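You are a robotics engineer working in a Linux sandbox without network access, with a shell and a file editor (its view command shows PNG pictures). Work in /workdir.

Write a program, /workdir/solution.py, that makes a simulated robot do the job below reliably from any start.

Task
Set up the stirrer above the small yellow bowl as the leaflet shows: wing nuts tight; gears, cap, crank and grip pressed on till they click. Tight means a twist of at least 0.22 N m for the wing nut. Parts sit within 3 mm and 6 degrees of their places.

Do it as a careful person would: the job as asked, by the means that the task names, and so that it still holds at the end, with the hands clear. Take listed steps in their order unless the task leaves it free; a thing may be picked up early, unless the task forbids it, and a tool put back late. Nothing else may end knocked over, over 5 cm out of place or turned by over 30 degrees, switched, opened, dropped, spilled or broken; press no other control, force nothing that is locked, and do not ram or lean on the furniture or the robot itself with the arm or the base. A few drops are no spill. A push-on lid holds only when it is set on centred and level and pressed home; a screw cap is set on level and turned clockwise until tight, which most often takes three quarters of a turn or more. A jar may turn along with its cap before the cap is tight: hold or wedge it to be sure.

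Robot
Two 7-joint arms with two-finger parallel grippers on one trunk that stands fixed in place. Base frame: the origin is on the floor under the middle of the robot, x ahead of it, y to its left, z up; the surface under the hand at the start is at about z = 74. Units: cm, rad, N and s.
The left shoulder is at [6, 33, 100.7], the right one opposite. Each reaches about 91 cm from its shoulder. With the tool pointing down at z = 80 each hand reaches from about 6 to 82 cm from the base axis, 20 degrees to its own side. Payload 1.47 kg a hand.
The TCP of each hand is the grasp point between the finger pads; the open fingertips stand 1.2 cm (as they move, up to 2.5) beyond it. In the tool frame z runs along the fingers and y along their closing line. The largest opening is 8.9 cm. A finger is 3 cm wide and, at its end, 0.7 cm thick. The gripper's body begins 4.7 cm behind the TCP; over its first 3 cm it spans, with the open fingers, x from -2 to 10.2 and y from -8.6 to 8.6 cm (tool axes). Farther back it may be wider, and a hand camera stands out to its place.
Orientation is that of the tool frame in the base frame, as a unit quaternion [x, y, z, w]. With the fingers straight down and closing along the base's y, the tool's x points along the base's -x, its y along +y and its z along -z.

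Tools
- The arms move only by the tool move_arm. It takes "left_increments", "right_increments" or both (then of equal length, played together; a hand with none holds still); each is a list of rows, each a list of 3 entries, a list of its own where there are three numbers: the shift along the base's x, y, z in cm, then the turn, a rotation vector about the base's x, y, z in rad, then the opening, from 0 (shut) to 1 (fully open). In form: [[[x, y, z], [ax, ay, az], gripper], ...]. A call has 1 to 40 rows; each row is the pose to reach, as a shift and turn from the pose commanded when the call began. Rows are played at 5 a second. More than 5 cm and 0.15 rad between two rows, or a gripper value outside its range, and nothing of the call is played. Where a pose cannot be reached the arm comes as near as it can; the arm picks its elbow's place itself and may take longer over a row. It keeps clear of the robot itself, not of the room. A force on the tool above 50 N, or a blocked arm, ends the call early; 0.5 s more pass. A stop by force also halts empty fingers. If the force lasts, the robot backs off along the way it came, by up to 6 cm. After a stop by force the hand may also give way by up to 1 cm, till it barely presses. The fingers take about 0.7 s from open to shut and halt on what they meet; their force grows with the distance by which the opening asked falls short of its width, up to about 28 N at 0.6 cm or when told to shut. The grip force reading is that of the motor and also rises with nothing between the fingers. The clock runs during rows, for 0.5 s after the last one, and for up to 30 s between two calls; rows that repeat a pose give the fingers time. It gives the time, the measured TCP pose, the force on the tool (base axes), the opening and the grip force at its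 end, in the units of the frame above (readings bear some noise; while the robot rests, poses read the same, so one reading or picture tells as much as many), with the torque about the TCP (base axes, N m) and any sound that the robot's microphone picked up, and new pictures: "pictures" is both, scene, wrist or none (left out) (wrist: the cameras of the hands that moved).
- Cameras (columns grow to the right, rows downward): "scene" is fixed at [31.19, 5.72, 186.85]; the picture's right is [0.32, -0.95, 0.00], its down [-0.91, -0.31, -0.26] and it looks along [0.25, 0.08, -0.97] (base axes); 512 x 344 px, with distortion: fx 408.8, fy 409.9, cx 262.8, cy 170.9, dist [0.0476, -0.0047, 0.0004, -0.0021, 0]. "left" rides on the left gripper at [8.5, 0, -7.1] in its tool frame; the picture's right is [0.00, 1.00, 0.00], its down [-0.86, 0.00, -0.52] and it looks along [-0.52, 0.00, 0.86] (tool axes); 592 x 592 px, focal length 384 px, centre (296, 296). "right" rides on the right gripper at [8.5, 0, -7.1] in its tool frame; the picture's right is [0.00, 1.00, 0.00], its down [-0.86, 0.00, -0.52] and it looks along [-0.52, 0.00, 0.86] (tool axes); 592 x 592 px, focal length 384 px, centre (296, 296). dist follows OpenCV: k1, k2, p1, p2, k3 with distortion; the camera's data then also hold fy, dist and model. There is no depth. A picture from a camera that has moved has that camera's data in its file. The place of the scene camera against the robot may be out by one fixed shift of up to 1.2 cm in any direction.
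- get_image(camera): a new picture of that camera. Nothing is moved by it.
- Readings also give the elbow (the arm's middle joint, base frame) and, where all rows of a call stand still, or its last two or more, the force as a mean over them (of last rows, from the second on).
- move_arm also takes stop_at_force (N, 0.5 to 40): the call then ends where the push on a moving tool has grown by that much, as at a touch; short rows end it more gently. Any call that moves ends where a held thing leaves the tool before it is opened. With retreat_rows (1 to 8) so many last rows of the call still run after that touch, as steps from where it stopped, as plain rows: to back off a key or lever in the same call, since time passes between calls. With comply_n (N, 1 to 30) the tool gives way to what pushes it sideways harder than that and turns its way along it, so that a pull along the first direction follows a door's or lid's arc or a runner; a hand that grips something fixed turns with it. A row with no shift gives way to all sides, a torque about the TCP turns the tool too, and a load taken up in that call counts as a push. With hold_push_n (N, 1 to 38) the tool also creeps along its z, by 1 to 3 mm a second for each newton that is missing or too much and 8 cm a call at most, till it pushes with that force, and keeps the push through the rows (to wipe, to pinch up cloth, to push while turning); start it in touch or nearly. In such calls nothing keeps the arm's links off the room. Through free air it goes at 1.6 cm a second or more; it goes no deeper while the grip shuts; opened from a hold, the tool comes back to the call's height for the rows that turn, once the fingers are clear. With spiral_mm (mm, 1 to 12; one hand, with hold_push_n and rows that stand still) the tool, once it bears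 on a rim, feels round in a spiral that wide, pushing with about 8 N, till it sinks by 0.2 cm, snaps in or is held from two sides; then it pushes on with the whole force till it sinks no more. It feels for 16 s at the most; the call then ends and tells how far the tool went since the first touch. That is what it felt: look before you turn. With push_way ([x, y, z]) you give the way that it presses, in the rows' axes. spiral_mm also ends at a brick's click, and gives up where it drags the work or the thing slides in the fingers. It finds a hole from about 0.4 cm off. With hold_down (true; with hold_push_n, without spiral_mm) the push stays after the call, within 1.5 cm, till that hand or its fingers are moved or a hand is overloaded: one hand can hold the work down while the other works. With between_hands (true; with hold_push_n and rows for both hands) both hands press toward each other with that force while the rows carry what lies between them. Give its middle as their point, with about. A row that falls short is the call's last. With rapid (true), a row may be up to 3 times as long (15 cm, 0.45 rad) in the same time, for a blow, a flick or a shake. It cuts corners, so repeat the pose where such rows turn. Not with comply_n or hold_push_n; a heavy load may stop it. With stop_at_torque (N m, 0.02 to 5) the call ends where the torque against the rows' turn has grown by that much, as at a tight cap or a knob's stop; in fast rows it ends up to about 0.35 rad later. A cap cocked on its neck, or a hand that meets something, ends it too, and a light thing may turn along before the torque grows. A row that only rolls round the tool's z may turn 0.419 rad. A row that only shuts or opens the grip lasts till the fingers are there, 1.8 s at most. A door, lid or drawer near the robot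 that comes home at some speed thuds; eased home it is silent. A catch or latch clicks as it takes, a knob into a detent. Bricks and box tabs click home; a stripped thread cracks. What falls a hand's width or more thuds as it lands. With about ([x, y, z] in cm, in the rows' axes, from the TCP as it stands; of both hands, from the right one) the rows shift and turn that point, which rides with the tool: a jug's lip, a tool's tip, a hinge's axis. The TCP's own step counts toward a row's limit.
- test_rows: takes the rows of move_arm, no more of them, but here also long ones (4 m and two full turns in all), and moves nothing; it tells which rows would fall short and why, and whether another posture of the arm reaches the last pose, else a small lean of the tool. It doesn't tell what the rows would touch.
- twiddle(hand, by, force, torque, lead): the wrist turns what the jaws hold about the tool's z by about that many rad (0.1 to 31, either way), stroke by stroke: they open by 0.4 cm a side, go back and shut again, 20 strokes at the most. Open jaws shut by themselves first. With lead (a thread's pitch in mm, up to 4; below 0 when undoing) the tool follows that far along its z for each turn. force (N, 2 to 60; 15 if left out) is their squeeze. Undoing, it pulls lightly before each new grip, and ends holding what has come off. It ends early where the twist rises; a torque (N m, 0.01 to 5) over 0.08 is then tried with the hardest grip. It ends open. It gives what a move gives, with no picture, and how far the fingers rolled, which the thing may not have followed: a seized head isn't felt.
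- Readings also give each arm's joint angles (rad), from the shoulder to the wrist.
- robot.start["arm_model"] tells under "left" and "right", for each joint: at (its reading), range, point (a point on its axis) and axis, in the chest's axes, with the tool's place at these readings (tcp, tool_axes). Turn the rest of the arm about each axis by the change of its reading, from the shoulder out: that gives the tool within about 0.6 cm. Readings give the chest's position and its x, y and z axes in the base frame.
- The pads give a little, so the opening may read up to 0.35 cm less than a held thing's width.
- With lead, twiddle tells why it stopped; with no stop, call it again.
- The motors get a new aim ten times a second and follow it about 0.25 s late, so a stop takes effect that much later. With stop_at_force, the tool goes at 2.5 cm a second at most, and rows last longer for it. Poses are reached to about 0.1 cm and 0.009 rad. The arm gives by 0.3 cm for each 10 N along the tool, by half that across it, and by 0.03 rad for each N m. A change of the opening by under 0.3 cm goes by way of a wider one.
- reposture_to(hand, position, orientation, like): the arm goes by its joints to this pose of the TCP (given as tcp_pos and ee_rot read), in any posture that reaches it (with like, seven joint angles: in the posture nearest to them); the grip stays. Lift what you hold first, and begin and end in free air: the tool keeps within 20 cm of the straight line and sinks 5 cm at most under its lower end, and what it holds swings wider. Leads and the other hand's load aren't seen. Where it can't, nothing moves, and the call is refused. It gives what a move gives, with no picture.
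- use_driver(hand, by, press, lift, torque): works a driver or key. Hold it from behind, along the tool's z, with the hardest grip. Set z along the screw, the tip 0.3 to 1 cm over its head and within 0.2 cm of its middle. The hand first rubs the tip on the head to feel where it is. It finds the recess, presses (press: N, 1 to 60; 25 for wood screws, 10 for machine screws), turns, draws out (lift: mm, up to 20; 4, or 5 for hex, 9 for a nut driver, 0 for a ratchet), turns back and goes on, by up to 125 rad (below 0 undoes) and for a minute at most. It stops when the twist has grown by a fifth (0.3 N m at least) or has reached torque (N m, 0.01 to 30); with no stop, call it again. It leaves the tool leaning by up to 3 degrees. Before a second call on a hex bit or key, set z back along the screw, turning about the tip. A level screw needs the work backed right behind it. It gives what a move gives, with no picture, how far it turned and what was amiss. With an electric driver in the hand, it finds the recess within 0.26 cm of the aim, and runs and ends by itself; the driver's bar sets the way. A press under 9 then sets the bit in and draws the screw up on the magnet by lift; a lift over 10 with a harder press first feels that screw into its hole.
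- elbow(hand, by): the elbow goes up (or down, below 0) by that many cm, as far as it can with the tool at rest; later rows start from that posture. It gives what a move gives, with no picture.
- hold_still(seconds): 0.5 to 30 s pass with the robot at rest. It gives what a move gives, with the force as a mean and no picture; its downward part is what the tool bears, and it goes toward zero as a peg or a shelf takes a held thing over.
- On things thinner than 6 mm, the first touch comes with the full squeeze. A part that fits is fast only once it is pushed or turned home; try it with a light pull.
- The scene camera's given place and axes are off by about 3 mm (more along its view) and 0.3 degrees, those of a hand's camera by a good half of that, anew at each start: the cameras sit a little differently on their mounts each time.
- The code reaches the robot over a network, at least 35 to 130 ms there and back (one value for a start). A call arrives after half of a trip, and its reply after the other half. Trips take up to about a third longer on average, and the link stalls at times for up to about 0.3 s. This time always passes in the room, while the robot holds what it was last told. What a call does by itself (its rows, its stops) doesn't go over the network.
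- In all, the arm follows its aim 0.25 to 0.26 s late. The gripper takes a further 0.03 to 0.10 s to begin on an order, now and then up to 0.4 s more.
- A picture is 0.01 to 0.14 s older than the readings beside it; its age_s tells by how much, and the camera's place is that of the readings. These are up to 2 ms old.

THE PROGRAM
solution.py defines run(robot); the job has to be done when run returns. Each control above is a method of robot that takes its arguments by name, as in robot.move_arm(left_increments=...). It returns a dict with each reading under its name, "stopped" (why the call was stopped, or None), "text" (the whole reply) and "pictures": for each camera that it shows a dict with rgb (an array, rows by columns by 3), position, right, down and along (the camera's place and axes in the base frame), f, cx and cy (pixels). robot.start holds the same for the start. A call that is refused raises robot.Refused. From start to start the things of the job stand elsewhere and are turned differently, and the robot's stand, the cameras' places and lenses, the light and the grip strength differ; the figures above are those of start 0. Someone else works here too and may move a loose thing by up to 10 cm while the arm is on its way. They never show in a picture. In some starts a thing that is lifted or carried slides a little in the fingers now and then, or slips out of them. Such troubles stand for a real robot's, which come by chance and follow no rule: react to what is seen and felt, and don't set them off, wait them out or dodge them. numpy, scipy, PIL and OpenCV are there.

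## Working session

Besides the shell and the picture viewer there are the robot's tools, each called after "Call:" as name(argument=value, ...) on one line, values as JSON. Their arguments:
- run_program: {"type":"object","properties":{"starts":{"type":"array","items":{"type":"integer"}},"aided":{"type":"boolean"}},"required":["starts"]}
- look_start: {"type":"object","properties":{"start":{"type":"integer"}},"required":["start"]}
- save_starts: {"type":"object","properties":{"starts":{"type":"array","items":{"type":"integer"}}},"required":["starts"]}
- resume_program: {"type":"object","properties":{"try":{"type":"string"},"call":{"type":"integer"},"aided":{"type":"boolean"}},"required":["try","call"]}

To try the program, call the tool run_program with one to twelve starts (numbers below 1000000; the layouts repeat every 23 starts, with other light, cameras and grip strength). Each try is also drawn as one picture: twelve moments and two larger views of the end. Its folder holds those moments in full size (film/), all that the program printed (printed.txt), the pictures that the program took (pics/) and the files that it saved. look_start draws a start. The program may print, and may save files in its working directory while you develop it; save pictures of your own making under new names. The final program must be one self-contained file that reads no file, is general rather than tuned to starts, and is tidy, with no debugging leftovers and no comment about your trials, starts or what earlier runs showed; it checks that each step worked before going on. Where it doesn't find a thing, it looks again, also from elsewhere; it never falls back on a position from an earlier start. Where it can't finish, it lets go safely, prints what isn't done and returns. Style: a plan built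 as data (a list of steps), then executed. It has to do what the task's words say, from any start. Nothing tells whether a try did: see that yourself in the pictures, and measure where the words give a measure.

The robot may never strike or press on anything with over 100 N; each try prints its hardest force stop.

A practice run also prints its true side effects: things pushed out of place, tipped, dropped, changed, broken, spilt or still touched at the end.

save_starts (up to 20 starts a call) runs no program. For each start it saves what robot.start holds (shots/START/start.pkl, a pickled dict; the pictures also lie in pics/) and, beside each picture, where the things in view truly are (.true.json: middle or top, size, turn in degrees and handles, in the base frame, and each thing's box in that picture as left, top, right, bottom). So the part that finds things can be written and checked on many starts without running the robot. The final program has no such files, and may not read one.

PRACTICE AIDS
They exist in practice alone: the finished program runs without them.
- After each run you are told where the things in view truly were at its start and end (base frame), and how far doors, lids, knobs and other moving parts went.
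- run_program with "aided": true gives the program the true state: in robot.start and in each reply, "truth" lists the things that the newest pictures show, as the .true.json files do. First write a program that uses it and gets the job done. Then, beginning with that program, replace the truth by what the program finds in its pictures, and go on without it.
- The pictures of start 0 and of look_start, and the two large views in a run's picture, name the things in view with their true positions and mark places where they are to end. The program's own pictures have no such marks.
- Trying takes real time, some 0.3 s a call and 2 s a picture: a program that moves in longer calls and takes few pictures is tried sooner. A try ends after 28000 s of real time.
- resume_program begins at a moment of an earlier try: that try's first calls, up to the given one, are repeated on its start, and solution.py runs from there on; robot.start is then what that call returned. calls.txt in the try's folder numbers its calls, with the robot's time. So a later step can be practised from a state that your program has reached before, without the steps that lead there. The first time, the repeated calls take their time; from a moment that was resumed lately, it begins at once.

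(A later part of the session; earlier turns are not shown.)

```bash
cd /workdir; cat src/10_geometry.py; sed -n 1,127p src/20_shapes.py; sed -n 147,216p src/20_shapes.py
```

```text
# ---------------------------------------------------------------- geometry

X, Y, Z = np.eye(3)
TABLE = 74.0


def unit(vector):
    return np.asarray(vector, float) / np.linalg.norm(vector)


def frame(position=(0, 0, 0), rotation=np.eye(3)):
    pose = np.eye(4)
    pose[:3, :3], pose[:3, 3] = rotation, position
    return pose


def shift(x=0.0, y=0.0, z=0.0):
    return frame((x, y, z))


def turn(vector):
    return frame(rotation=Rotation.from_rotvec(vector).as_matrix())


def inverse(pose):
    return np.linalg.inv(pose)


def turned_about(axis, angle):
    """The move that turns things about a frame's z."""
    return axis @ turn(Z * angle) @ inverse(axis)


def apply(pose, points):
    return np.asarray(points) @ pose[:3, :3].T + pose[:3, 3]


def rotation_vector(pose):
    return Rotation.from_matrix(pose[:3, :3]).as_rotvec()


def difference(new, old):
    """Shift and turn, in the base's axes, that lead from one pose to another."""
    return np.r_[new[:3, 3] - old[:3, 3], rotation_vector(new[:3, :3] @ old[:3, :3].T)]


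def moved(pose, step):
    """The pose after a shift and a turn about its own origin, in the base's axes."""
    return frame(pose[:3, 3] + step[:3], turn(step[3:])[:3, :3] @ pose[:3, :3])


def alike(one, other, margin=1.5):
    """Whether two poses are within a margin in cm, with turns counted at 12 cm."""
    return np.linalg.norm(difference(one, other) * (1, 1, 1, 12, 12, 12)) < margin


def yaw_of(pose):
    return math.atan2(pose[1, 0], pose[0, 0])


def wrap(angle, period=2 * np.pi):
    return (angle + period / 2) % period - period / 2


def inset(points, borders):
    """How far each point lies within some straight borders, seen from above."""
    return -(np.asarray(points)[..., :2] @ borders[:, :2].T + borders[:, 2]).max(-1)


def circle(radius, z, x=0.0, y=0.0):
    angles = np.linspace(0, 2 * np.pi, 24 if radius < 2 else 60, endpoint=False)
    radius *= 1 + angles[1] ** 2 / 12
    return np.c_[x + radius * np.cos(angles), y + radius * np.sin(angles), np.full_like(angles, z)]


def rounded(x0, x1, half, corner, z):
    """Outline of a rectangle with round corners."""
    angles = np.linspace(0, np.pi / 2, 4)
    centres = [(x1 - corner, half - corner), (x0 + corner, half - corner),
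               (x0 + corner, corner - half), (x1 - corner, corner - half)]
    return np.array([(x + corner * np.cos(a + k * np.pi / 2), y + corner * np.sin(a + k * np.pi / 2), z)
                     for k, (x, y) in enumerate(centres) for a in angles])


def corners(xs, ys, zs):
    return np.array(list(itertools.product(xs, ys, zs)), float)


class Solid:
    """The convex hull of some points."""

    def __init__(self, *groups):
        points = np.vstack(groups)
        hull = ConvexHull(points)
        self.points = points[hull.vertices]
        self.faces = points[hull.simplices]
        self.planes = np.unique(hull.equations.round(5), axis=0)
        self.centre = (points.min(0) + points.max(0)) / 2
        self.radius = np.linalg.norm(points - self.centre, axis=1).max()

    def distance(self, points):
        return (points @ self.planes[:, :3].T + self.planes[:, 3]).max(-1)

    def hides(self, eye, points, margin):
        """Which of the points cannot be seen from the eye."""
        rays = points - eye
        nearest = np.clip(rays @ (self.centre - eye) / (rays ** 2).sum(1), 0, 1)[:, None] * rays + eye
        hidden = np.linalg.norm(nearest - self.centre, axis=1) < self.radius + margin
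        if hidden.any():
            outside = self.planes[:, :3] @ eye + self.planes[:, 3] - margin
            rate = rays[hidden] @ self.planes[:, :3].T + 1e-9
            when = -outside / rate
            enter = np.where(rate < 0, when, 0).max(1)
            hidden[hidden] = enter < np.minimum(np.where(rate > 0, when, 1).min(1), 1)
        return hidden

    def surface(self, spacing):
        """Points spread over the surface."""
        points = []
        for a, b, c in self.faces:
            n = int(max(np.linalg.norm([b - a, c - a, c - b], axis=1)) / spacing) + 1
            i, j = np.nonzero(np.add.outer(np.arange(n + 1), np.arange(n + 1)) <= n)
            points.append(a + np.outer(i / n, b - a) + np.outer(j / n, c - a))
        points = np.vstack(points)
        return points[np.unique((points / spacing).round(), axis=0, return_index=True)[1]]


def lathe(*profile, x=0.0):
    """A solid of revolution from pairs of radius and height."""
    return Solid(*[circle(radius, z, x) for radius, z in profile])


def slab(x0, x1, half, corner, z0, z1):
    return Solid(rounded(x0, x1, half, corner, z0), rounded(x0, x1, half, corner, z1))


def box(xs, ys, zs):
    return Solid(corners(xs, ys, zs))


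# ---------------------------------------------------------------- the things

MAKESHIFT, LAST_RESORT = 1.0, 2.5    # the costs of holds that serve only to lay a thing over, and of those it may swing in


@dataclass(eq=False)
class Hold:
    """A line on a thing along which the pads can close on it: z runs up the line and y across it."""

    pose: np.ndarray
    length: float
    width: float
    cost: float = 0.0


def holds(low, high, width, x=0.0, turns=(0,), cost=0.0):
    return [Hold(shift(x, 0, low) @ turn(Z * angle), high - low, width, cost) for angle in turns]


@dataclass(eq=False)
class Shape:
    """A kind of thing, in its own frame; z is up once it is in its place."""

    name: str
    solids: list                                # convex pieces; the first `painted` bear the colour
    rims: list = field(default_factory=list)    # edges in faces that look along z, or against it if at z = 0
    colour: str = ""
    painted: int = 9
    rests: tuple = ((0, 0),)                    # pitch and roll of the ways in which it may lie
    period: float = 0.0                         # the least turn about z that shows; 0 if it is round
    count: int = 1
    wires: list = field(default_factory=list)   # pieces that take up room but are seen through
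    holds: list = field(default_factory=list)
    mouth: np.ndarray = None                    # the opening through which its rims are seen, if it is hollow
    flip: np.ndarray = None                     # the move that turns it over, if it looks the same then
    tips: "Shape" = None                        # the ends of the pins on which it takes other parts
    floor: tuple = None                         # half length, half width and height of a face on which parts may lie

    def cloud(self):
        return np.vstack([solid.surface(0.5 if solid.radius < 6 else 0.9) for solid in self.solids + self.wires])

    def points(self):
        return np.vstack([solid.points for solid in self.solids + self.wires])

    def heart(self):
        """The middle of the coloured pieces."""
        points = np.vstack([solid.points for solid in self.solids[:self.painted]])
        return (points.min(0) + points.max(0)) / 2

    def radius(self):
        return np.linalg.norm(self.points - self.heart, axis=1).max()

    def through_mouth(self, eye, points):
        """Which points lie within a hollow thing and are seen through its mouth."""
        radius, _, height = self.mouth[0]
        crossing = points + (eye - points) * (height - points[:, 2:]) / (eye[2] - points[:, 2:])
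        return (np.linalg.norm(crossing[:, :2], axis=1) < radius) & (self.wires[0].distance(points) < 0.2)


@dataclass(eq=False)
class Thing:
    shape: Shape
    pose: np.ndarray
    carrier: "Thing" = None                     # what it has been mounted on
    merit: float = 0.0                          # how well the pictures in which it was found showed it
    doubts: int = 0                             # how often it was found again where it had seemed not to be

    @property
    def heart(self):
        return apply(self.pose, self.shape.heart)

    @property
    def cloud(self):
        return apply(self.pose, self.shape.cloud)


def joined(things):
    """Some things as one, in the frame of the first."""
    shape = Shape("whole", [], period=2 * np.pi)
    for thing in things:
        pose = inverse(things[0].pose) @ thing.pose
        shape.solids += [Solid(apply(pose, solid.points)) for solid in thing.shape.solids]
        shape.wires += [Solid(apply(pose, solid.points)) for solid in thing.shape.wires]
        shape.rims += [apply(pose, rim) for rim in thing.shape.rims if thing.shape.mouth is None]
    return Thing(shape, things[0].pose)


QUARTER = np.pi / 2
PLATE_TOP, ROD_TOP, ROD_SPREAD, BEATER_SPREAD, FLANGE, CRANK_THROW = 1.4, 15.4, 12.8, 2.8, 1.96, 5.0


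def pin(low, top, x=0.0):
    return lathe((0.39, low), (0.39, top - 0.1), (0.29, top), x=x)


def tips(top, *xs):
    return Shape("tips", [pin(top - 1.45, top, x) for x in xs], [circle(0.29, top, x) for x in xs])


def turned_over(height):
    return shift(z=height) @ turn(X * np.pi)


def tube(name, length, grips):
    return Shape(name, [lathe((1.08, 0), (1.08, length))], [circle(0.46, length)], "black",
                 rests=((0, 0), (QUARTER, 0)), count=2, holds=grips, flip=turned_over(length))


def beater(colour, top):
    solids = [lathe((FLANGE, 0), (FLANGE, 1.4)), lathe((1.35, -1.4), (1.59, -1.15), (1.59, 0)),
              pin(1.4, top), lathe((0.23, -5.6), (0.23, -1.4))]
    cage = lathe((0.3, -11.1), (1.1, -10.1), (1.3, -7), (0.25, -5.6))
    grips = (holds(1.65, top, 0.78) + holds(0.25, 1.4, 3.96, cost=0.3) + holds(-0.8, 1.4, 3.96, cost=0.2)
             + holds(-5.2, -1.6, 0.55, cost=MAKESHIFT) + holds(-10, -7, 2.3, cost=LAST_RESORT))
    return Shape(colour + " beater", solids, [], colour, 2, ((1.485, 0), (0, 0)), wires=[cage], holds=grips,
                 tips=tips(top, 0))


def wing(side):
    points = [(0.7, 0.25), (1.5, 0.3), (2.1, 1.35), (2.05, 2.15), (1.35, 2.2), (0.7, 1.25)]
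    return Solid([(side * x, y, z) for x, z in points for y in (-0.16, 0.16)])


    (10, 7.5), (10, 8.2))])
BRIDGE = Shape("bridge", [slab(-14.47, 14.47, 2.58, 0.57, 0, 1.2)],
               [circle(radius, 1.2, side * x) for radius, x in ((1.67, BEATER_SPREAD), (0.48, ROD_SPREAD))
                for side in (1, -1)], period=np.pi, floor=(14.4, 2.5, 1.2),
               holds=[holds(0.2, 1.2, 5.16, x, cost=0.1 * abs(x) + LAST_RESORT * (abs(x) > 3))[0]
                      for x in (0, 2.8, -2.8, 5.5, -5.5, 8.5, -8.5)])
PILLAR = tube("pillar", 8.15, holds(6.5, 8.15, 2.16) + holds(3.5, 8.15, 2.16, cost=0.1))
SPACER = tube("spacer", 2.2, holds(0.35, 2.2, 2.16))
CLAMP = Shape("rim clamp", [slab(-1.35, 4.01, 1.29, 0.47, 0, 1)], [circle(0.47, 1)], "blue",
              rests=((0, 0), (0, QUARTER)), period=2 * np.pi, count=2, flip=turned_over(1),
              holds=holds(0.22, 1, 2.58, 0.5) + holds(0.22, 1, 2.58, 0.5, (np.pi,), 0.1)
              + holds(0.22, 1, 5.36, 1.33, (QUARTER, -QUARTER), 0.3))
NUT = Shape("wing nut", [lathe((0.89, 0), (0.89, 1.2)), wing(1), wing(-1)], [circle(0.42, 1.2), circle(0.42, 0)], "grey",
            rests=((0, 0), (0, QUARTER), (0.36, QUARTER), (-0.36, QUARTER), (0, 2.2)), period=np.pi, count=2,
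            holds=holds(0.3, 1.2, 1.78) + holds(0.9, 2.2, 4.2, 0, (QUARTER,), MAKESHIFT)
            + holds(1.35, 2.2, 4.2, 0, (QUARTER,), MAKESHIFT + 0.5)
            + holds(0.9, 2.2, 4.05, 0, (QUARTER - 0.36, QUARTER + 0.36), MAKESHIFT + 0.3))
WHITE, RED = beater("white", 4.38), beater("red", 5.28)
GEAR = Shape("gear", [lathe((2.63, 0), (2.63, 0.82)), lathe((1.09, 0.82), (1.09, 2))],
             [circle(0.42, 2), circle(0.42, 0)], "orange", rests=((0, 0), (np.pi, 0), (2.5, 0), (QUARTER, 0)), count=2,
             holds=holds(1.0, 2, 2.18) + holds(-0.5, 0.82, 5.45, cost=MAKESHIFT))
CAP = Shape("cap", [lathe((0.78, 0), (0.78, 1.2), (0.58, 1.38))], [circle(0.42, 0)], "black",
            rests=((0, 0), (QUARTER, 0), (np.pi, 0)), holds=holds(0.25, 1.2, 1.56))
GRIP = Shape("grip", [lathe((1.08, 0), (1.08, 1.6)), lathe((1.08, 1.6), (1.23, 1.95), (1.23, 2.63), (0.98, 2.93))],
             [circle(0.42, 0)], "black", rests=((0, 0), (1.5, 0), (np.pi, 0)), holds=holds(0.9, 2.63, 2.46))
CRANK = Shape("crank", [lathe((1.09, 0), (1.09, 1.87)),
                        Solid(*[end for z in (1.87, 2.78) for end in (rounded(-1.08, 0.12, 1.05, 0.47, z),
                                                                      circle(0.8, z, CRANK_THROW))]),
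                        pin(2.78, 4.33, CRANK_THROW)], [circle(0.42, 0)], "red", 2,
              ((0.36, 0.15), (0.36, -0.15), (0.06, QUARTER), (0.06, -QUARTER), (-0.25, np.pi)), 2 * np.pi,
              holds=holds(0.3, 1.87, 2.18) + holds(0.3, 1.87, 2.18, 0, (np.pi,), 0.1)
              + holds(0.2, 2.8, 6.88, 2.36, (QUARTER, -QUARTER), 0.8)
              + holds(1.6, 2.8, 6.88, 2.36, (QUARTER, -QUARTER), MAKESHIFT + 0.3)
              + holds(3.0, 4.33, 0.78, CRANK_THROW, (0, np.pi), LAST_RESORT),
              tips=tips(4.33, CRANK_THROW))
POST = Shape("arm's foot", [lathe((7, 0), (7, 34))])
LOOSE = (GEAR, CLAMP, CRANK, RED, WHITE, PILLAR, GRIP, SPACER, CAP, NUT)

MOUNT = frame((8.5, 0, -7.12), np.array([[0, -0.856, -0.517], [1, 0, 0], [0, -0.517, 0.856]]))
FULL_WIDTH = 8.88
FINGER_EDGES = np.array([[(1.11, 4.45, 1.09), (-1.09, 4.45, 1.08)], [(-1.51, 4.45, 0.62), (-1.51, 4.45, -2.39)],
                         [(1.59, 5.12, 0.7), (1.59, 5.12, -0.56)], [(1.49, 4.75, 1.04), (1.49, 5.14, 1.04)],
                         [(1.18, 5.52, -0.62), (1.18, 5.53, -2.69)]])


def tip_reach(width):
    """How far the fingertips stand beyond the TCP at an opening."""
    return float(np.interp(width, [0, 2.7, 4.0, 5.3, 7.1, 8.9], [2.48, 2.52, 2.42, 2.26, 1.88, 1.22]))


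@functools.lru_cache(maxsize=None)
def finger_solids(width):
    tip, half = tip_reach(width), width / 2
    knuckle = corners((-1.3, 1.3), np.array([-2, 0]) + 5.75 + 0.33 * width, np.array([-1.3, 0.9]) + tip - 7.7)
    pivot = corners((-1.5, 1.5), (half + 0.3, half + 1.75), (tip - 4.9, tip - 3.5))
    parts = [corners((-1.5, 1.5), (half, half + 0.7), (tip - 1.4, tip)),
             corners((-1.5, 1.5), (half, half + 1.35), (tip - 4.2, tip - 1.3)),
             np.vstack([pivot, knuckle]),
             np.vstack([pivot, corners((-1.5, 1.5), (1.0, 2.6), (-6, -4.7))])]
    return [Solid(points * (1, side, 1)) for points in parts for side in (1, -1)]


HAND_BODY = [Solid(corners((-2.1, 2.1), (-4.6, 4.6), (-4.7,)), corners((-3.1, 3.1), (-5.4, 5.4), (-7,)),
                   corners((-4, 4), (-5.4, 5.4), (-16,))),
             box((-6, -3), (-1.8, 1.8), (-12.8, -8.4)),
             Solid(corners((7.3, 10.6), (-1.6, 1.6), (-9.6, -6.2)), corners((3,), (-1, 1), (-13.2, -11))),
             lathe((4.7, -15), (4.7, -31))]
```

Call:
run_program(starts=[400,401,402,403,404,405,406,407,408,409,410,411], aided=false)

```text
start 400: the program ran to its end; ended at 1319 s after 704 calls; force stops 0; side effects: none; picture: runs/036_start400/film.png
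truly, at the start (base frame, cm): stirrer base middle [57.8, 15.7, 81.7], turned 97.0 degrees; small folding bowl middle [45.5, 51.6, 78.1], turned 44.0 degrees; stirrer bridge middle [74.8, 18.1, 74.6], turned -89.0 degrees; red beater middle [82.9, 47.7, 75.7], turned -161.0 degrees; long pillar middle [49.9, -28.0, 78.1], turned -145.0 degrees; rim clamp middle [55.5, -7.5, 74.5], turned -179.0 degrees; short spacer middle [46.2, -14.1, 75.1], turned -32.0 degrees; white beater middle [67.1, 55.5, 75.8], turned 70.0 degrees; long pillar middle [61.4, -16.5, 78.1], turned 93.0 degrees; rim clamp middle [44.2, 11.3, 74.5], turned 98.0 degrees; short spacer middle [43.5, 4.1, 75.1], turned 54.0 degrees; wing nut middle [49.9, -34.6, 75.1], turned 135.0 degrees; wing nut middle [48.3, -5.6, 75.1], turned -170.0 degrees; beater gear middle [74.1, -15.0, 75.0], turned -23.0 degrees; beater gear middle [40.3, -16.7, 75.0], turned -180.0 degrees; spindle cap middle [39.5, -6.5, 74.7], turned 150.0 degrees
truly, at the end (base frame, cm): stirrer base middle [57.7, 15.6, 81.7], turned 96.0 degrees; small folding bowl middle [57.7, 15.4, 79.5], turned 19.0 degrees; stirrer bridge middle [57.8, 15.6, 87.3], turned -84.0 degrees; red beater middle [58.1, 12.8, 84.9], turned 137.0 degrees; white beater middle [57.6, 18.4, 84.4], turned 177.0 degrees; long pillar middle [56.4, 28.3, 79.5], turned 57.0 degrees; wing nut middle [59.1, 2.9, 89.0], turned -177.0 degrees; wing nut middle [56.4, 28.4, 89.0], turned 151.0 degrees; beater gear middle [58.1, 12.8, 90.3], turned 46.0 degrees; beater gear middle [57.6, 18.4, 90.3], turned -89.0 degrees; spindle cap middle [57.6, 18.4, 92.1], turned -166.0 degrees; stirrer crank middle [58.3, 10.5, 93.5], turned -85.0 degrees; crank grip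 middle [58.5, 7.9, 95.7], turned -137.0 degrees
clearing: the bridge slipped out
bridge: the bridge slipped out
left wing nut: the wing nut is not where it was
left gear: the gear slipped out
right gear: the gear slipped out
crank: the crank slipped out
the stirrer is set up

start 401: the program ran to its end; ended at 1092 s after 601 calls; force stops 0; side effects: none; picture: runs/036_start401/film.png
truly, at the start (base frame, cm): stirrer base middle [50.3, 17.1, 81.7], turned -86.0 degrees; small folding bowl middle [41.3, 53.2, 78.1], turned 92.0 degrees; stirrer bridge middle [36.3, 17.9, 74.6], turned -89.0 degrees; red beater middle [30.0, 37.8, 75.7], turned -19.0 degrees; long pillar middle [30.7, -22.4, 78.1], turned -166.0 degrees; rim clamp middle [27.8, -4.9, 74.5], turned 78.0 degrees; short spacer middle [49.7, -14.7, 75.1], turned -85.0 degrees; white beater middle [64.0, 52.5, 75.7], turned -149.0 degrees; long pillar middle [74.3, -16.6, 78.1], turned -145.0 degrees; rim clamp middle [43.9, -2.2, 74.5], turned 155.0 degrees; short spacer middle [42.4, -28.1, 75.1], turned -36.0 degrees; wing nut middle [37.1, -31.9, 75.1], turned 151.0 degrees; wing nut middle [44.9, -9.2, 75.1], turned 147.0 degrees; beater gear middle [30.4, -13.9, 75.0], turned 131.0 degrees; beater gear middle [49.0, -32.8, 75.0], turned 84.0 degrees; spindle cap middle [50.5, -4.7, 74.7], turned -23.0 degrees
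truly, at the end (base frame, cm): stirrer base middle [50.3, 17.1, 81.7], turned -86.0 degrees; small folding bowl middle [50.3, 17.3, 79.5], turned 81.0 degrees; stirrer bridge middle [50.4, 17.1, 87.3], turned -86.0 degrees; red beater middle [50.5, 14.3, 84.9], turned 17.0 degrees; long pillar middle [49.4, 29.8, 79.5], turned 164.0 degrees; rim clamp middle [51.2, 5.6, 84.0], turned 92.0 degrees; white beater middle [50.2, 19.9, 84.4], turned -114.0 degrees; long pillar middle [51.2, 4.3, 79.5], turned -103.0 degrees; rim clamp middle [49.5, 28.6, 84.0], turned -86.0 degrees; wing nut middle [51.2, 4.4, 89.0], turned -179.0 degrees; wing nut middle [49.4, 29.9, 89.0], turned 137.0 degrees; beater gear middle [50.2, 19.9, 90.3], turned -136.0 degrees; beater gear middle [50.5, 14.3, 90.3], turned 132.0 degrees; spindle cap middle [50.2, 19.9, 92.1], turned 5.0 degrees; stirrer crank middle [50.7, 12.0, 93.5], turned -87.0 degrees; crank grip middle [50.8, 9.3, 95.7], turned -10.0 degrees
the stirrer is set up

start 402: the program ran to its end; ended at 1094 s after 553 calls; force stops 0; side effects: none; picture: runs/036_start402/film.png
truly, at the start (base frame, cm): stirrer base middle [50.0, 15.0, 81.7], turned -90.0 degrees; small folding bowl middle [39.4, 50.0, 78.1], turned 109.0 degrees; stirrer bridge middle [34.6, 16.5, 74.6], turned -90.0 degrees; red beater middle [65.5, 38.2, 75.8], turned -44.0 degrees; long pillar middle [45.4, -14.8, 78.1], turned 150.0 degrees; rim clamp middle [28.5, 3.1, 74.5], turned 88.0 degrees; short spacer middle [40.1, 12.6, 75.1], turned -5.0 degrees; white beater middle [67.0, 42.8, 75.6], turned 139.0 degrees; long pillar middle [43.5, -21.1, 78.1], turned 17.0 degrees; rim clamp middle [45.7, -37.9, 74.5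], turned -168.0 degrees; short spacer middle [64.8, -3.5, 75.1], turned 169.0 degrees; wing nut middle [33.7, -23.7, 75.1], turned 179.0 degrees; wing nut middle [45.8, -4.9, 75.1], turned -83.0 degrees; beater gear middle [35.7, -8.2, 75.0], turned -17.0 degrees; beater gear middle [45.5, -30.2, 75.0], turned -124.0 degrees; spindle cap middle [65.6, -22.7, 74.7], turned 3.0 degrees
truly, at the end (base frame, cm): stirrer base middle [49.9, 15.1, 81.7], turned -90.0 degrees; small folding bowl middle [50.0, 15.1, 79.5], turned 94.0 degrees; stirrer bridge middle [49.9, 15.0, 87.3], turned -90.0 degrees; long pillar middle [49.9, 27.9, 79.5], turned 113.0 degrees; rim clamp middle [50.0, 26.6, 84.0], turned -90.0 degrees; wing nut middle [49.9, 27.9, 89.0], turned 147.0 degrees; wing nut middle [49.9, 2.3, 89.0], turned -68.0 degrees; beater gear middle [49.9, 17.9, 90.3], turned 13.0 degrees; beater gear middle [49.9, 12.3, 90.3], turned -80.0 degrees; spindle cap middle [49.9, 17.9, 92.1], turned 163.0 degrees; stirrer crank middle [49.9, 9.9, 93.5], turned -91.0 degrees
the stirrer is set up

start 403: the program ran to its end; ended at 1102 s after 579 calls; force stops 0; side effects: none; picture: runs/036_start403/film.png
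truly, at the start (base frame, cm): stirrer base middle [55.0, 15.0, 81.7], turned -90.0 degrees; small folding bowl middle [41.6, 52.0, 78.1], turned -32.0 degrees; stirrer bridge middle [39.0, 15.0, 74.6], turned -90.0 degrees; red beater middle [48.7, 32.1, 76.3], turned 22.0 degrees; long pillar middle [77.0, -26.4, 78.1], turned -27.0 degrees; rim clamp middle [67.5, 21.4, 74.5], turned 43.0 degrees; short spacer middle [38.6, -3.0, 75.1], turned 108.0 degrees; white beater middle [72.4, 50.8, 75.7], turned -55.0 degrees; long pillar middle [47.7, -3.2, 78.1], turned 98.0 degrees; rim clamp middle [75.1, -18.8, 74.5], turned -100.0 degrees; short spacer middle [53.1, -20.4, 75.1], turned -82.0 degrees; wing nut middle [34.4, -36.4, 75.1], turned 13.0 degrees; wing nut middle [49.0, -9.5, 75.1], turned 152.0 degrees; beater gear middle [56.4, -31.7, 75.0], turned 151.0 degrees; beater gear middle [41.7, -22.6, 75.0], turned -76.0 degrees; spindle cap middle [73.7, -11.4, 74.7], turned 5.0 degrees
truly, at the end (base frame, cm): stirrer base middle [54.9, 15.0, 81.7], turned -90.0 degrees; small folding bowl middle [55.0, 15.0, 79.5], turned -103.0 degrees; stirrer bridge middle [55.0, 15.0, 87.3], turned -90.0 degrees; rim clamp middle [54.9, 26.6, 84.0], turned -90.0 degrees; white beater middle [55.0, 17.8, 84.4], turned -128.0 degrees; long pillar middle [54.9, 27.9, 79.5], turned -149.0 degrees; wing nut middle [55.0, 2.2, 89.0], turned 0.0 degrees; wing nut middle [54.9, 27.8, 89.0], turned 146.0 degrees; beater gear middle [55.0, 12.2, 90.3], turned 80.0 degrees; beater gear middle [55.0, 17.8, 90.3], turned -30.0 degrees; spindle cap middle [55.0, 17.8, 92.1], turned 67.0 degrees; stirrer crank middle [55.0, 9.9, 93.5], turned -90.0 degrees; crank grip middle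 [55.0, 7.2, 95.7], turned -41.0 degrees
the stirrer is set up

start 404: the program ran to its end; ended at 1208 s after 662 calls; force stops 0; side effects: none; picture: runs/036_start404/film.png
truly, at the start (base frame, cm): stirrer base middle [53.0, 30.4, 81.7], turned -93.0 degrees; small folding bowl middle [40.8, 62.3, 78.1], turned 72.0 degrees; stirrer bridge middle [36.7, 31.3, 74.6], turned -89.0 degrees; red beater middle [65.0, 49.9, 75.7], turned -21.0 degrees; long pillar middle [30.1, -6.2, 78.1], turned -176.0 degrees; rim clamp middle [44.4, -20.5, 74.5], turned 66.0 degrees; short spacer middle [64.8, -4.6, 75.1], turned 172.0 degrees; white beater middle [67.3, 36.8, 75.7], turned 139.0 degrees; long pillar middle [42.5, 0.4, 78.1], turned -140.0 degrees; rim clamp middle [46.7, -10.0, 74.5], turned 10.0 degrees; short spacer middle [33.6, -13.1, 75.1], turned -90.0 degrees; wing nut middle [38.9, -4.9, 75.1], turned -31.0 degrees; wing nut middle [71.0, -13.1, 75.1], turned -159.0 degrees; beater gear middle [50.4, 6.7, 75.0], turned -134.0 degrees; beater gear middle [54.6, -22.0, 75.0], turned -156.0 degrees; spindle cap middle [51.5, 12.8, 74.7], turned 166.0 degrees
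truly, at the end (base frame, cm): stirrer base middle [52.9, 30.4, 81.7], turned -93.0 degrees; small folding bowl middle [52.9, 30.4, 79.5], turned -81.0 degrees; stirrer bridge middle [52.9, 30.5, 87.3], turned 87.0 degrees; red beater middle [52.8, 27.7, 84.9], turned 167.0 degrees; long pillar middle [53.6, 43.2, 79.5], turned -120.0 degrees; rim clamp middle [52.4, 19.0, 84.0], turned 87.0 degrees; white beater middle [53.0, 33.3, 84.4], turned -159.0 degrees; long pillar middle [52.3, 17.6, 79.5], turned -101.0 degrees; rim clamp middle [53.5, 42.0, 84.0], turned -93.0 degrees; wing nut middle [53.5, 43.2, 89.0], turned -23.0 degrees; wing nut middle [52.3, 17.7, 89.0], turned -174.0 degrees; beater gear middle [53.0, 33.3, 90.3], turned -63.0 degrees; beater gear middle [52.8, 27.7, 90.3], turned -125.0 degrees; spindle cap middle [53.0, 33.3, 92.1], turned -114.0 degrees; stirrer crank middle [52.7, 25.3, 93.5], turned -92.0 degrees; crank grip middle [52.6, 22.7, 95.7], turned -107.0 degrees
left pillar: the pillar slipped out
left rim clamp: the fingers missed the rim clamp
left spacer: the spacer slipped out
the stirrer is set up

start 405: the program ran to its end; ended at 1229 s after 655 calls; force stops 0; side effects: none; picture: runs/036_start405/film.png
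truly, at the start (base frame, cm): stirrer base middle [50.0, 25.0, 81.7], turned -90.0 degrees; small folding bowl middle [43.0, 57.2, 78.1], turned 169.0 degrees; stirrer bridge middle [33.6, 26.5, 74.6], turned -91.0 degrees; red beater middle [65.7, 26.5, 75.7], turned -8.0 degrees; long pillar middle [62.1, 15.3, 78.1], turned 89.0 degrees; rim clamp middle [26.5, 19.1, 74.5], turned 83.0 degrees; short spacer middle [60.4, 21.0, 75.1], turned 174.0 degrees; white beater middle [66.1, 42.3, 75.7], turned -173.0 degrees; long pillar middle [39.5, 18.1, 78.1], turned -12.0 degrees; rim clamp middle [37.2, 6.0, 74.5], turned 165.0 degrees; short spacer middle [32.9, -18.4, 75.1], turned -134.0 degrees; wing nut middle [45.2, 3.0, 75.1], turned 80.0 degrees; wing nut middle [69.1, -6.9, 75.1], turned -158.0 degrees; beater gear middle [69.2, 4.4, 75.0], turned 161.0 degrees; beater gear middle [53.6, -23.7, 75.0], turned -66.0 degrees; spindle cap middle [44.1, -12.0, 74.7], turned 142.0 degrees
truly, at the end (base frame, cm): stirrer base middle [50.0, 25.0, 81.7], turned -90.0 degrees; small folding bowl middle [49.9, 25.1, 79.5], turned 122.0 degrees; stirrer bridge middle [50.0, 25.0, 87.3], turned -90.0 degrees; red beater middle [50.0, 22.1, 84.9], turned -109.0 degrees; long pillar middle [50.0, 37.8, 79.5], turned -160.0 degrees; short spacer middle [50.0, 37.9, 85.6], turned -167.0 degrees; white beater middle [50.0, 27.8, 84.4], turned 169.0 degrees; rim clamp middle [50.0, 36.6, 84.0], turned -90.0 degrees; wing nut middle [50.0, 37.8, 89.0], turned 126.0 degrees; wing nut middle [49.9, 12.2, 89.0], turned -157.0 degrees; beater gear middle [50.0, 27.8, 90.3], turned -163.0 degrees; beater gear middle [50.0, 22.1, 90.3], turned -36.0 degrees; spindle cap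 middle [50.0, 27.8, 92.1], turned -164.0 degrees; stirrer crank middle [50.0, 19.8, 93.5], turned -90.0 degrees; crank grip middle [50.1, 17.1, 95.7], turned 36.0 degrees
crank: the fingers missed the crank
the stirrer is set up

start 406: the program ran to its end; ended at 1161 s after 632 calls; force stops 0; side effects: none; picture: runs/036_start406/film.png
truly, at the start (base frame, cm): stirrer base middle [54.3, 18.9, 81.7], turned -90.0 degrees; small folding bowl middle [44.2, 59.1, 78.1], turned 159.0 degrees; stirrer bridge middle [38.6, 13.1, 74.6], turned -82.0 degrees; red beater middle [75.6, 42.5, 75.7], turned 100.0 degrees; long pillar middle [29.7, 2.6, 78.1], turned -93.0 degrees; rim clamp middle [78.7, -17.1, 74.5], turned 74.0 degrees; short spacer middle [70.7, 7.5, 75.1], turned -168.0 degrees; white beater middle [74.0, 31.5, 75.7], turned 144.0 degrees; long pillar middle [58.2, -7.2, 78.1], turned -109.0 degrees; rim clamp middle [36.9, -19.9, 74.5], turned 131.0 degrees; short spacer middle [38.4, -13.8, 75.1], turned -58.0 degrees; wing nut middle [68.9, 1.0, 75.1], turned 14.0 degrees; wing nut middle [76.3, -9.6, 75.1], turned 150.0 degrees; beater gear middle [44.3, -31.1, 75.0], turned -121.0 degrees; beater gear middle [49.5, -2.1, 75.0], turned 157.0 degrees; spindle cap middle [45.5, -21.0, 74.7], turned 105.0 degrees
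truly, at the end (base frame, cm): stirrer base middle [54.2, 19.0, 81.7], turned -90.0 degrees; small folding bowl middle [54.2, 18.7, 79.5], turned 82.0 degrees; stirrer bridge middle [54.2, 19.0, 87.3], turned 90.0 degrees; long pillar middle [54.1, 31.8, 79.5], turned 6.0 degrees; rim clamp middle [54.3, 30.5, 84.0], turned -87.0 degrees; wing nut middle [54.2, 31.8, 89.0], turned -33.0 degrees; wing nut middle [54.2, 6.2, 89.0], turned -36.0 degrees; beater gear middle [54.3, 16.3, 90.3], turned 67.0 degrees; beater gear middle [54.2, 21.8, 90.3], turned 137.0 degrees; spindle cap middle [54.2, 21.8, 92.1], turned 126.0 degrees; stirrer crank middle [54.2, 13.9, 93.5], turned -90.0 degrees
bowl: the bowl is not where it was
cap: the red beater stood aslant
crank: the red beater stood aslant
the stirrer is set up

start 407: the program ran to its end; ended at 1179 s after 599 calls; force stops 0; side effects: none; picture: runs/036_start407/film.png
truly, at the start (base frame, cm): stirrer base middle [51.6, 27.1, 81.7], turned 89.0 degrees; small folding bowl middle [47.6, 65.6, 78.1], turned -104.0 degrees; stirrer bridge middle [34.2, 26.7, 74.6], turned -91.0 degrees; red beater middle [70.7, 29.2, 75.7], turned 146.0 degrees; long pillar middle [47.4, -28.2, 78.1], turned -167.0 degrees; rim clamp middle [76.0, -6.0, 74.5], turned -9.0 degrees; short spacer middle [73.4, -14.6, 75.1], turned 46.0 degrees; white beater middle [71.9, 42.7, 75.7], turned 154.0 degrees; long pillar middle [68.9, 3.6, 78.1], turned -96.0 degrees; rim clamp middle [65.8, 15.0, 74.5], turned 11.0 degrees; short spacer middle [48.0, -5.3, 75.1], turned 150.0 degrees; wing nut middle [61.9, -24.1, 75.1], turned 136.0 degrees; wing nut middle [30.4, 1.2, 75.1], turned -93.0 degrees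; beater gear middle [40.9, 1.1, 75.0], turned -40.0 degrees; beater gear middle [53.2, 3.5, 75.0], turned -124.0 degrees; spindle cap middle [69.5, -3.8, 74.7], turned -62.0 degrees
truly, at the end (base frame, cm): stirrer base middle [51.6, 27.1, 81.7], turned 89.0 degrees; small folding bowl middle [51.6, 27.2, 79.5], turned -179.0 degrees; stirrer bridge middle [51.6, 27.1, 87.3], turned -92.0 degrees; red beater middle [51.5, 24.4, 84.9], turned -61.0 degrees; long pillar middle [51.3, 14.4, 79.5], turned 106.0 degrees; rim clamp middle [51.3, 15.6, 84.0], turned 89.0 degrees; white beater middle [51.7, 30.0, 84.4], turned -70.0 degrees; long pillar middle [51.9, 39.9, 79.5], turned -63.0 degrees; rim clamp middle [51.9, 38.6, 84.0], turned -91.0 degrees; short spacer middle [51.9, 40.0, 85.6], turned -154.0 degrees; wing nut middle [51.3, 14.3, 89.0], turned -156.0 degrees; wing nut middle [51.9, 39.9, 89.0], turned -24.0 degrees; beater gear middle [51.5, 24.4, 90.3], turned -6.0 degrees; beater gear middle [51.7, 30.0, 90.3], turned -79.0 degrees; spindle cap middle [51.7, 30.0, 92.1], turned -104.0 degrees; stirrer crank middle [51.4, 22.0, 93.5], turned -91.0 degrees
red beater: the fingers missed the red beater
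the stirrer is set up

start 408: the program ran to its end; ended at 1143 s after 607 calls; force stops 0; side effects: none; picture: runs/036_start408/film.png
truly, at the start (base frame, cm): stirrer base middle [54.7, 21.9, 81.7], turned 87.0 degrees; small folding bowl middle [45.8, 51.7, 78.1], turned -1.0 degrees; stirrer bridge middle [36.6, 23.5, 74.6], turned -92.0 degrees; red beater middle [69.5, 23.5, 75.8], turned -179.0 degrees; long pillar middle [70.1, 8.1, 78.1], turned 75.0 degrees; rim clamp middle [78.0, -11.0, 74.5], turned 138.0 degrees; short spacer middle [65.9, 13.1, 75.1], turned 169.0 degrees; white beater middle [63.9, 66.6, 75.6], turned 164.0 degrees; long pillar middle [71.5, -12.6, 75.0], turned -60.0 degrees; rim clamp middle [53.7, -22.7, 74.5], turned 88.0 degrees; short spacer middle [34.8, -24.7, 75.1], turned -144.0 degrees; wing nut middle [34.0, -12.6, 75.1], turned -18.0 degrees; wing nut middle [58.7, -31.6, 75.1], turned -23.0 degrees; beater gear middle [41.5, -2.2, 75.0], turned -98.0 degrees; beater gear middle [43.9, -14.7, 75.0], turned -31.0 degrees; spindle cap middle [34.1, -3.9, 74.7], turned -178.0 degrees
truly, at the end (base frame, cm): stirrer base middle [54.7, 21.9, 81.7], turned 87.0 degrees; small folding bowl middle [54.7, 21.9, 79.5], turned -63.0 degrees; stirrer bridge middle [54.8, 21.8, 87.3], turned -93.0 degrees; red beater middle [54.7, 19.0, 84.9], turned -99.0 degrees; long pillar middle [55.5, 34.7, 79.5], turned 99.0 degrees; rim clamp middle [54.0, 10.4, 84.0], turned 86.0 degrees; white beater middle [54.9, 24.6, 84.4], turned -158.0 degrees; long pillar middle [54.0, 9.1, 79.5], turned -130.0 degrees; rim clamp middle [55.4, 33.4, 84.0], turned -93.0 degrees; short spacer middle [54.0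, 9.0, 85.6], turned -107.0 degrees; wing nut middle [55.5, 34.6, 89.0], turned -10.0 degrees; wing nut middle [54.0, 9.1, 89.0], turned 20.0 degrees; beater gear middle [54.9, 24.6, 90.3], turned -78.0 degrees; beater gear middle [54.7, 19.0, 90.3], turned 3.0 degrees; spindle cap middle [54.9, 24.6, 92.1], turned -117.0 degrees; stirrer crank middle [54.5, 16.7, 93.5], turned -95.0 degrees
bowl: the bowl has moved in the fingers
bridge: the bridge slipped out
the stirrer is set up

start 409: the program ran to its end; ended at 1161 s after 629 calls; force stops 0; side effects: none; picture: runs/036_start409/film.png
truly, at the start (base frame, cm): stirrer base middle [64.1, 23.6, 81.7], turned 90.0 degrees; small folding bowl middle [45.5, 56.4, 78.1], turned -113.0 degrees; stirrer bridge middle [42.2, 25.6, 74.6], turned -97.0 degrees; red beater middle [67.3, 65.6, 75.7], turned 114.0 degrees; long pillar middle [57.5, -7.6, 78.1], turned 139.0 degrees; rim clamp middle [51.6, -1.2, 74.5], turned -121.0 degrees; short spacer middle [42.1, -6.7, 75.1], turned -26.0 degrees; white beater middle [73.6, 45.8, 75.7], turned -2.0 degrees; long pillar middle [47.6, -14.9, 78.1], turned -96.0 degrees; rim clamp middle [41.7, 4.4, 74.5], turned 65.0 degrees; short spacer middle [50.3, 10.8, 75.1], turned 43.0 degrees; wing nut middle [74.1, -4.1, 75.1], turned 103.0 degrees; wing nut middle [56.9, -13.2, 75.1], turned -154.0 degrees; beater gear middle [44.2, -26.6, 75.0], turned -72.0 degrees; beater gear middle [57.1, -20.9, 75.0], turned 1.0 degrees; spindle cap middle [79.2, -14.9, 74.7], turned -146.0 degrees
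truly, at the end (base frame, cm): stirrer base middle [64.0, 23.7, 81.7], turned 90.0 degrees; small folding bowl middle [63.9, 23.6, 79.5], turned -100.0 degrees; stirrer bridge middle [63.9, 23.7, 87.3], turned -90.0 degrees; red beater middle [63.9, 21.0, 84.9], turned -155.0 degrees; long pillar middle [64.1, 36.5, 79.5], turned 103.0 degrees; short spacer middle [64.0, 36.4, 85.6], turned -28.0 degrees; white beater middle [63.9, 26.5, 84.4], turned 96.0 degrees; long pillar middle [63.9, 10.9, 79.5], turned -99.0 degrees; rim clamp middle [64.0, 35.2, 84.0], turned -90.0 degrees; wing nut middle [63.9, 10.9, 89.0], turned -99.0 degrees; wing nut middle [64.0, 36.5, 89.0], turned 163.0 degrees; beater gear middle [63.9, 21.0, 90.3], turned -29.0 degrees; beater gear middle [63.9, 26.5, 90.3], turned 48.0 degrees; spindle cap middle [63.9, 26.5, 92.1], turned -92.0 degrees; stirrer crank middle [63.8, 18.7, 93.5], turned -92.0 degrees; crank grip middle [63.6, 16.0, 95.6], turned -63.0 degrees
right rim clamp: the rim clamp slipped out
the stirrer is set up

start 410: the program ran to its end; ended at 1024 s after 553 calls; force stops 0; side effects: none; picture: runs/036_start410/film.png
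truly, at the start (base frame, cm): stirrer base middle [50.0, 20.0, 81.7], turned -90.0 degrees; small folding bowl middle [39.8, 52.6, 78.1], turned -172.0 degrees; stirrer bridge middle [31.9, 20.8, 74.6], turned -85.0 degrees; red beater middle [63.8, 56.5, 75.8], turned -21.0 degrees; long pillar middle [42.5, -1.7, 78.1], turned 108.0 degrees; rim clamp middle [62.5, 4.6, 74.5], turned 144.0 degrees; short spacer middle [37.8, -4.5, 75.1], turned 179.0 degrees; long pillar middle [29.5, -19.6, 78.1], turned 146.0 degrees; rim clamp middle [34.0, -12.7, 74.5], turned 25.0 degrees; short spacer middle [57.5, -31.0, 75.1], turned -21.0 degrees; wing nut middle [50.3, -21.1, 75.1], turned -77.0 degrees; wing nut middle [44.4, -19.9, 75.1], turned 75.0 degrees; beater gear middle [28.8, 0.2, 75.0], turned -115.0 degrees; beater gear middle [43.8, -8.9, 75.0], turned 90.0 degrees; spindle cap middle [33.8, -6.7, 74.7], turned -176.0 degrees; stirrer crank middle [48.3, -0.4, 75.6], turned -137.0 degrees
truly, at the end (base frame, cm): stirrer base middle [49.9, 20.0, 81.7], turned -90.0 degrees; small folding bowl middle [49.9, 20.1, 79.5], turned 158.0 degrees; stirrer bridge middle [49.9, 20.1, 87.3], turned 90.0 degrees; red beater middle [50.0, 17.3, 84.9], turned -97.0 degrees; long pillar middle [49.8, 32.9, 79.5], turned 179.0 degrees; rim clamp middle [49.9, 31.5, 84.0], turned -90.0 degrees; white beater middle [49.9, 22.8, 84.4], turned -110.0 degrees; long pillar middle [50.0, 7.3, 79.5], turned 91.0 degrees; rim clamp middle [49.9, 8.6, 84.0], turned 91.0 degrees; wing nut middle [50.0, 7.2, 89.0], turned -125.0 degrees; wing nut middle [49.8, 32.8, 89.0], turned 142.0 degrees; beater gear middle [50.0, 17.3, 90.3], turned -83.0 degrees; beater gear middle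 [49.9, 22.8, 90.3], turned 108.0 degrees; spindle cap middle [49.9, 22.8, 92.1], turned -141.0 degrees; stirrer crank middle [50.0, 14.9, 93.5], turned -90.0 degrees; crank grip middle [50.0, 12.3, 95.7], turned 120.0 degrees
the stirrer is set up

start 411: the program ran to its end; ended at 1024 s after 563 calls; force stops 0; side effects: none; picture: runs/036_start411/film.png
truly, at the start (base frame, cm): stirrer base middle [50.0, 30.0, 81.7], turned -90.0 degrees; small folding bowl middle [39.1, 63.6, 78.1], turned -51.0 degrees; stirrer bridge middle [33.6, 30.5, 74.6], turned -87.0 degrees; red beater middle [58.2, 73.6, 75.7], turned -96.0 degrees; long pillar middle [46.6, 4.2, 79.1], turned 49.0 degrees; rim clamp middle [45.7, 5.5, 74.5], turned -92.0 degrees; short spacer middle [26.8, 22.6, 75.1], turned -154.0 degrees; white beater middle [37.3, 41.3, 77.1], turned -84.0 degrees; long pillar middle [44.0, -1.9, 78.1], turned -153.0 degrees; rim clamp middle [61.4, 28.4, 74.5], turned -99.0 degrees; short spacer middle [64.6, 0.2, 75.1], turned 78.0 degrees; wing nut middle [30.9, -5.0, 75.1], turned -40.0 degrees; wing nut middle [33.0, -17.3, 75.1], turned 163.0 degrees; beater gear middle [36.6, 5.5, 75.0], turned -163.0 degrees; beater gear middle [52.1, -21.1, 75.0], turned -88.0 degrees; spindle cap middle [29.2, -12.1, 74.7], turned -136.0 degrees
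truly, at the end (base frame, cm): stirrer base middle [50.0, 30.0, 81.7], turned -90.0 degrees; small folding bowl middle [49.9, 30.0, 79.5], turned -115.0 degrees; stirrer bridge middle [50.0, 30.1, 87.3], turned -90.0 degrees; red beater middle [50.0, 27.3, 84.9], turned -92.0 degrees; long pillar middle [50.0, 42.7, 79.5], turned 165.0 degrees; rim clamp middle [49.9, 41.5, 84.0], turned -90.0 degrees; white beater middle [50.0, 32.8, 84.4], turned -158.0 degrees; long pillar middle [50.0, 17.2, 79.5], turned 166.0 degrees; rim clamp middle [49.9, 18.6, 84.0], turned 90.0 degrees; wing nut middle [50.0, 42.8, 89.0], turned -18.0 degrees; wing nut middle [50.0, 17.2, 89.0], turned 143.0 degrees; beater gear middle [50.0, 32.8, 90.3], turned -131.0 degrees; beater gear middle [50.0, 27.3, 90.3], turned -113.0 degrees; spindle cap middle [50.0, 32.8, 92.1], turned -80.0 degrees; stirrer crank middle [50.0, 24.9, 93.5], turned -90.0 degrees; crank grip middle [50.0, 22.3, 95.7], turned 29.0 degrees
crank: the crank slipped out
the stirrer is set up
```

```bash
cd /workdir; cmp solution.py dev/solution_036.py && echo same; cat dev/v_last.py; python dev/v_last.py 036; ls runs/036_start406 runs/036_start406/film | head -40; ls runs/036_start406/pics | tail -8
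```

```text
same
import sys,glob,cv2,numpy as np
ims=[]
for r in sorted(glob.glob(f'/workdir/runs/{sys.argv[1]}_*')):
    P=sorted((p for p in glob.glob(r+'/pics/*.png')),key=lambda p:int(p.split('/')[-1].split('_')[0]))
    im=cv2.resize(cv2.imread(P[-1])[::-1,::-1],(400,400),interpolation=cv2.INTER_AREA); cv2.putText(im,r[-3:],(6,22),0,.7,(0,255,0),2); ims.append(im)
ims+=[ims[0]*0]*(-len(ims)%4)
cv2.imwrite('/workdir/pics/a.png',np.vstack([np.hstack(ims[i:i+4]) for i in range(0,len(ims),4)]))
runs/036_start406:
calls.txt
film
film.png
pics
printed.txt
solution.py

runs/036_start406/film:
00_0s.png
01_69s.png
02_114s.png
03_143s.png
04_198s.png
05_282s.png
06_389s.png
07_544s.png
08_752s.png
09_882s.png
10_1036s.png
11_1161s.png
669_right.json
669_right.png
680_right.json
680_right.png
682_right.json
682_right.png
685_right.json
685_right.png
```

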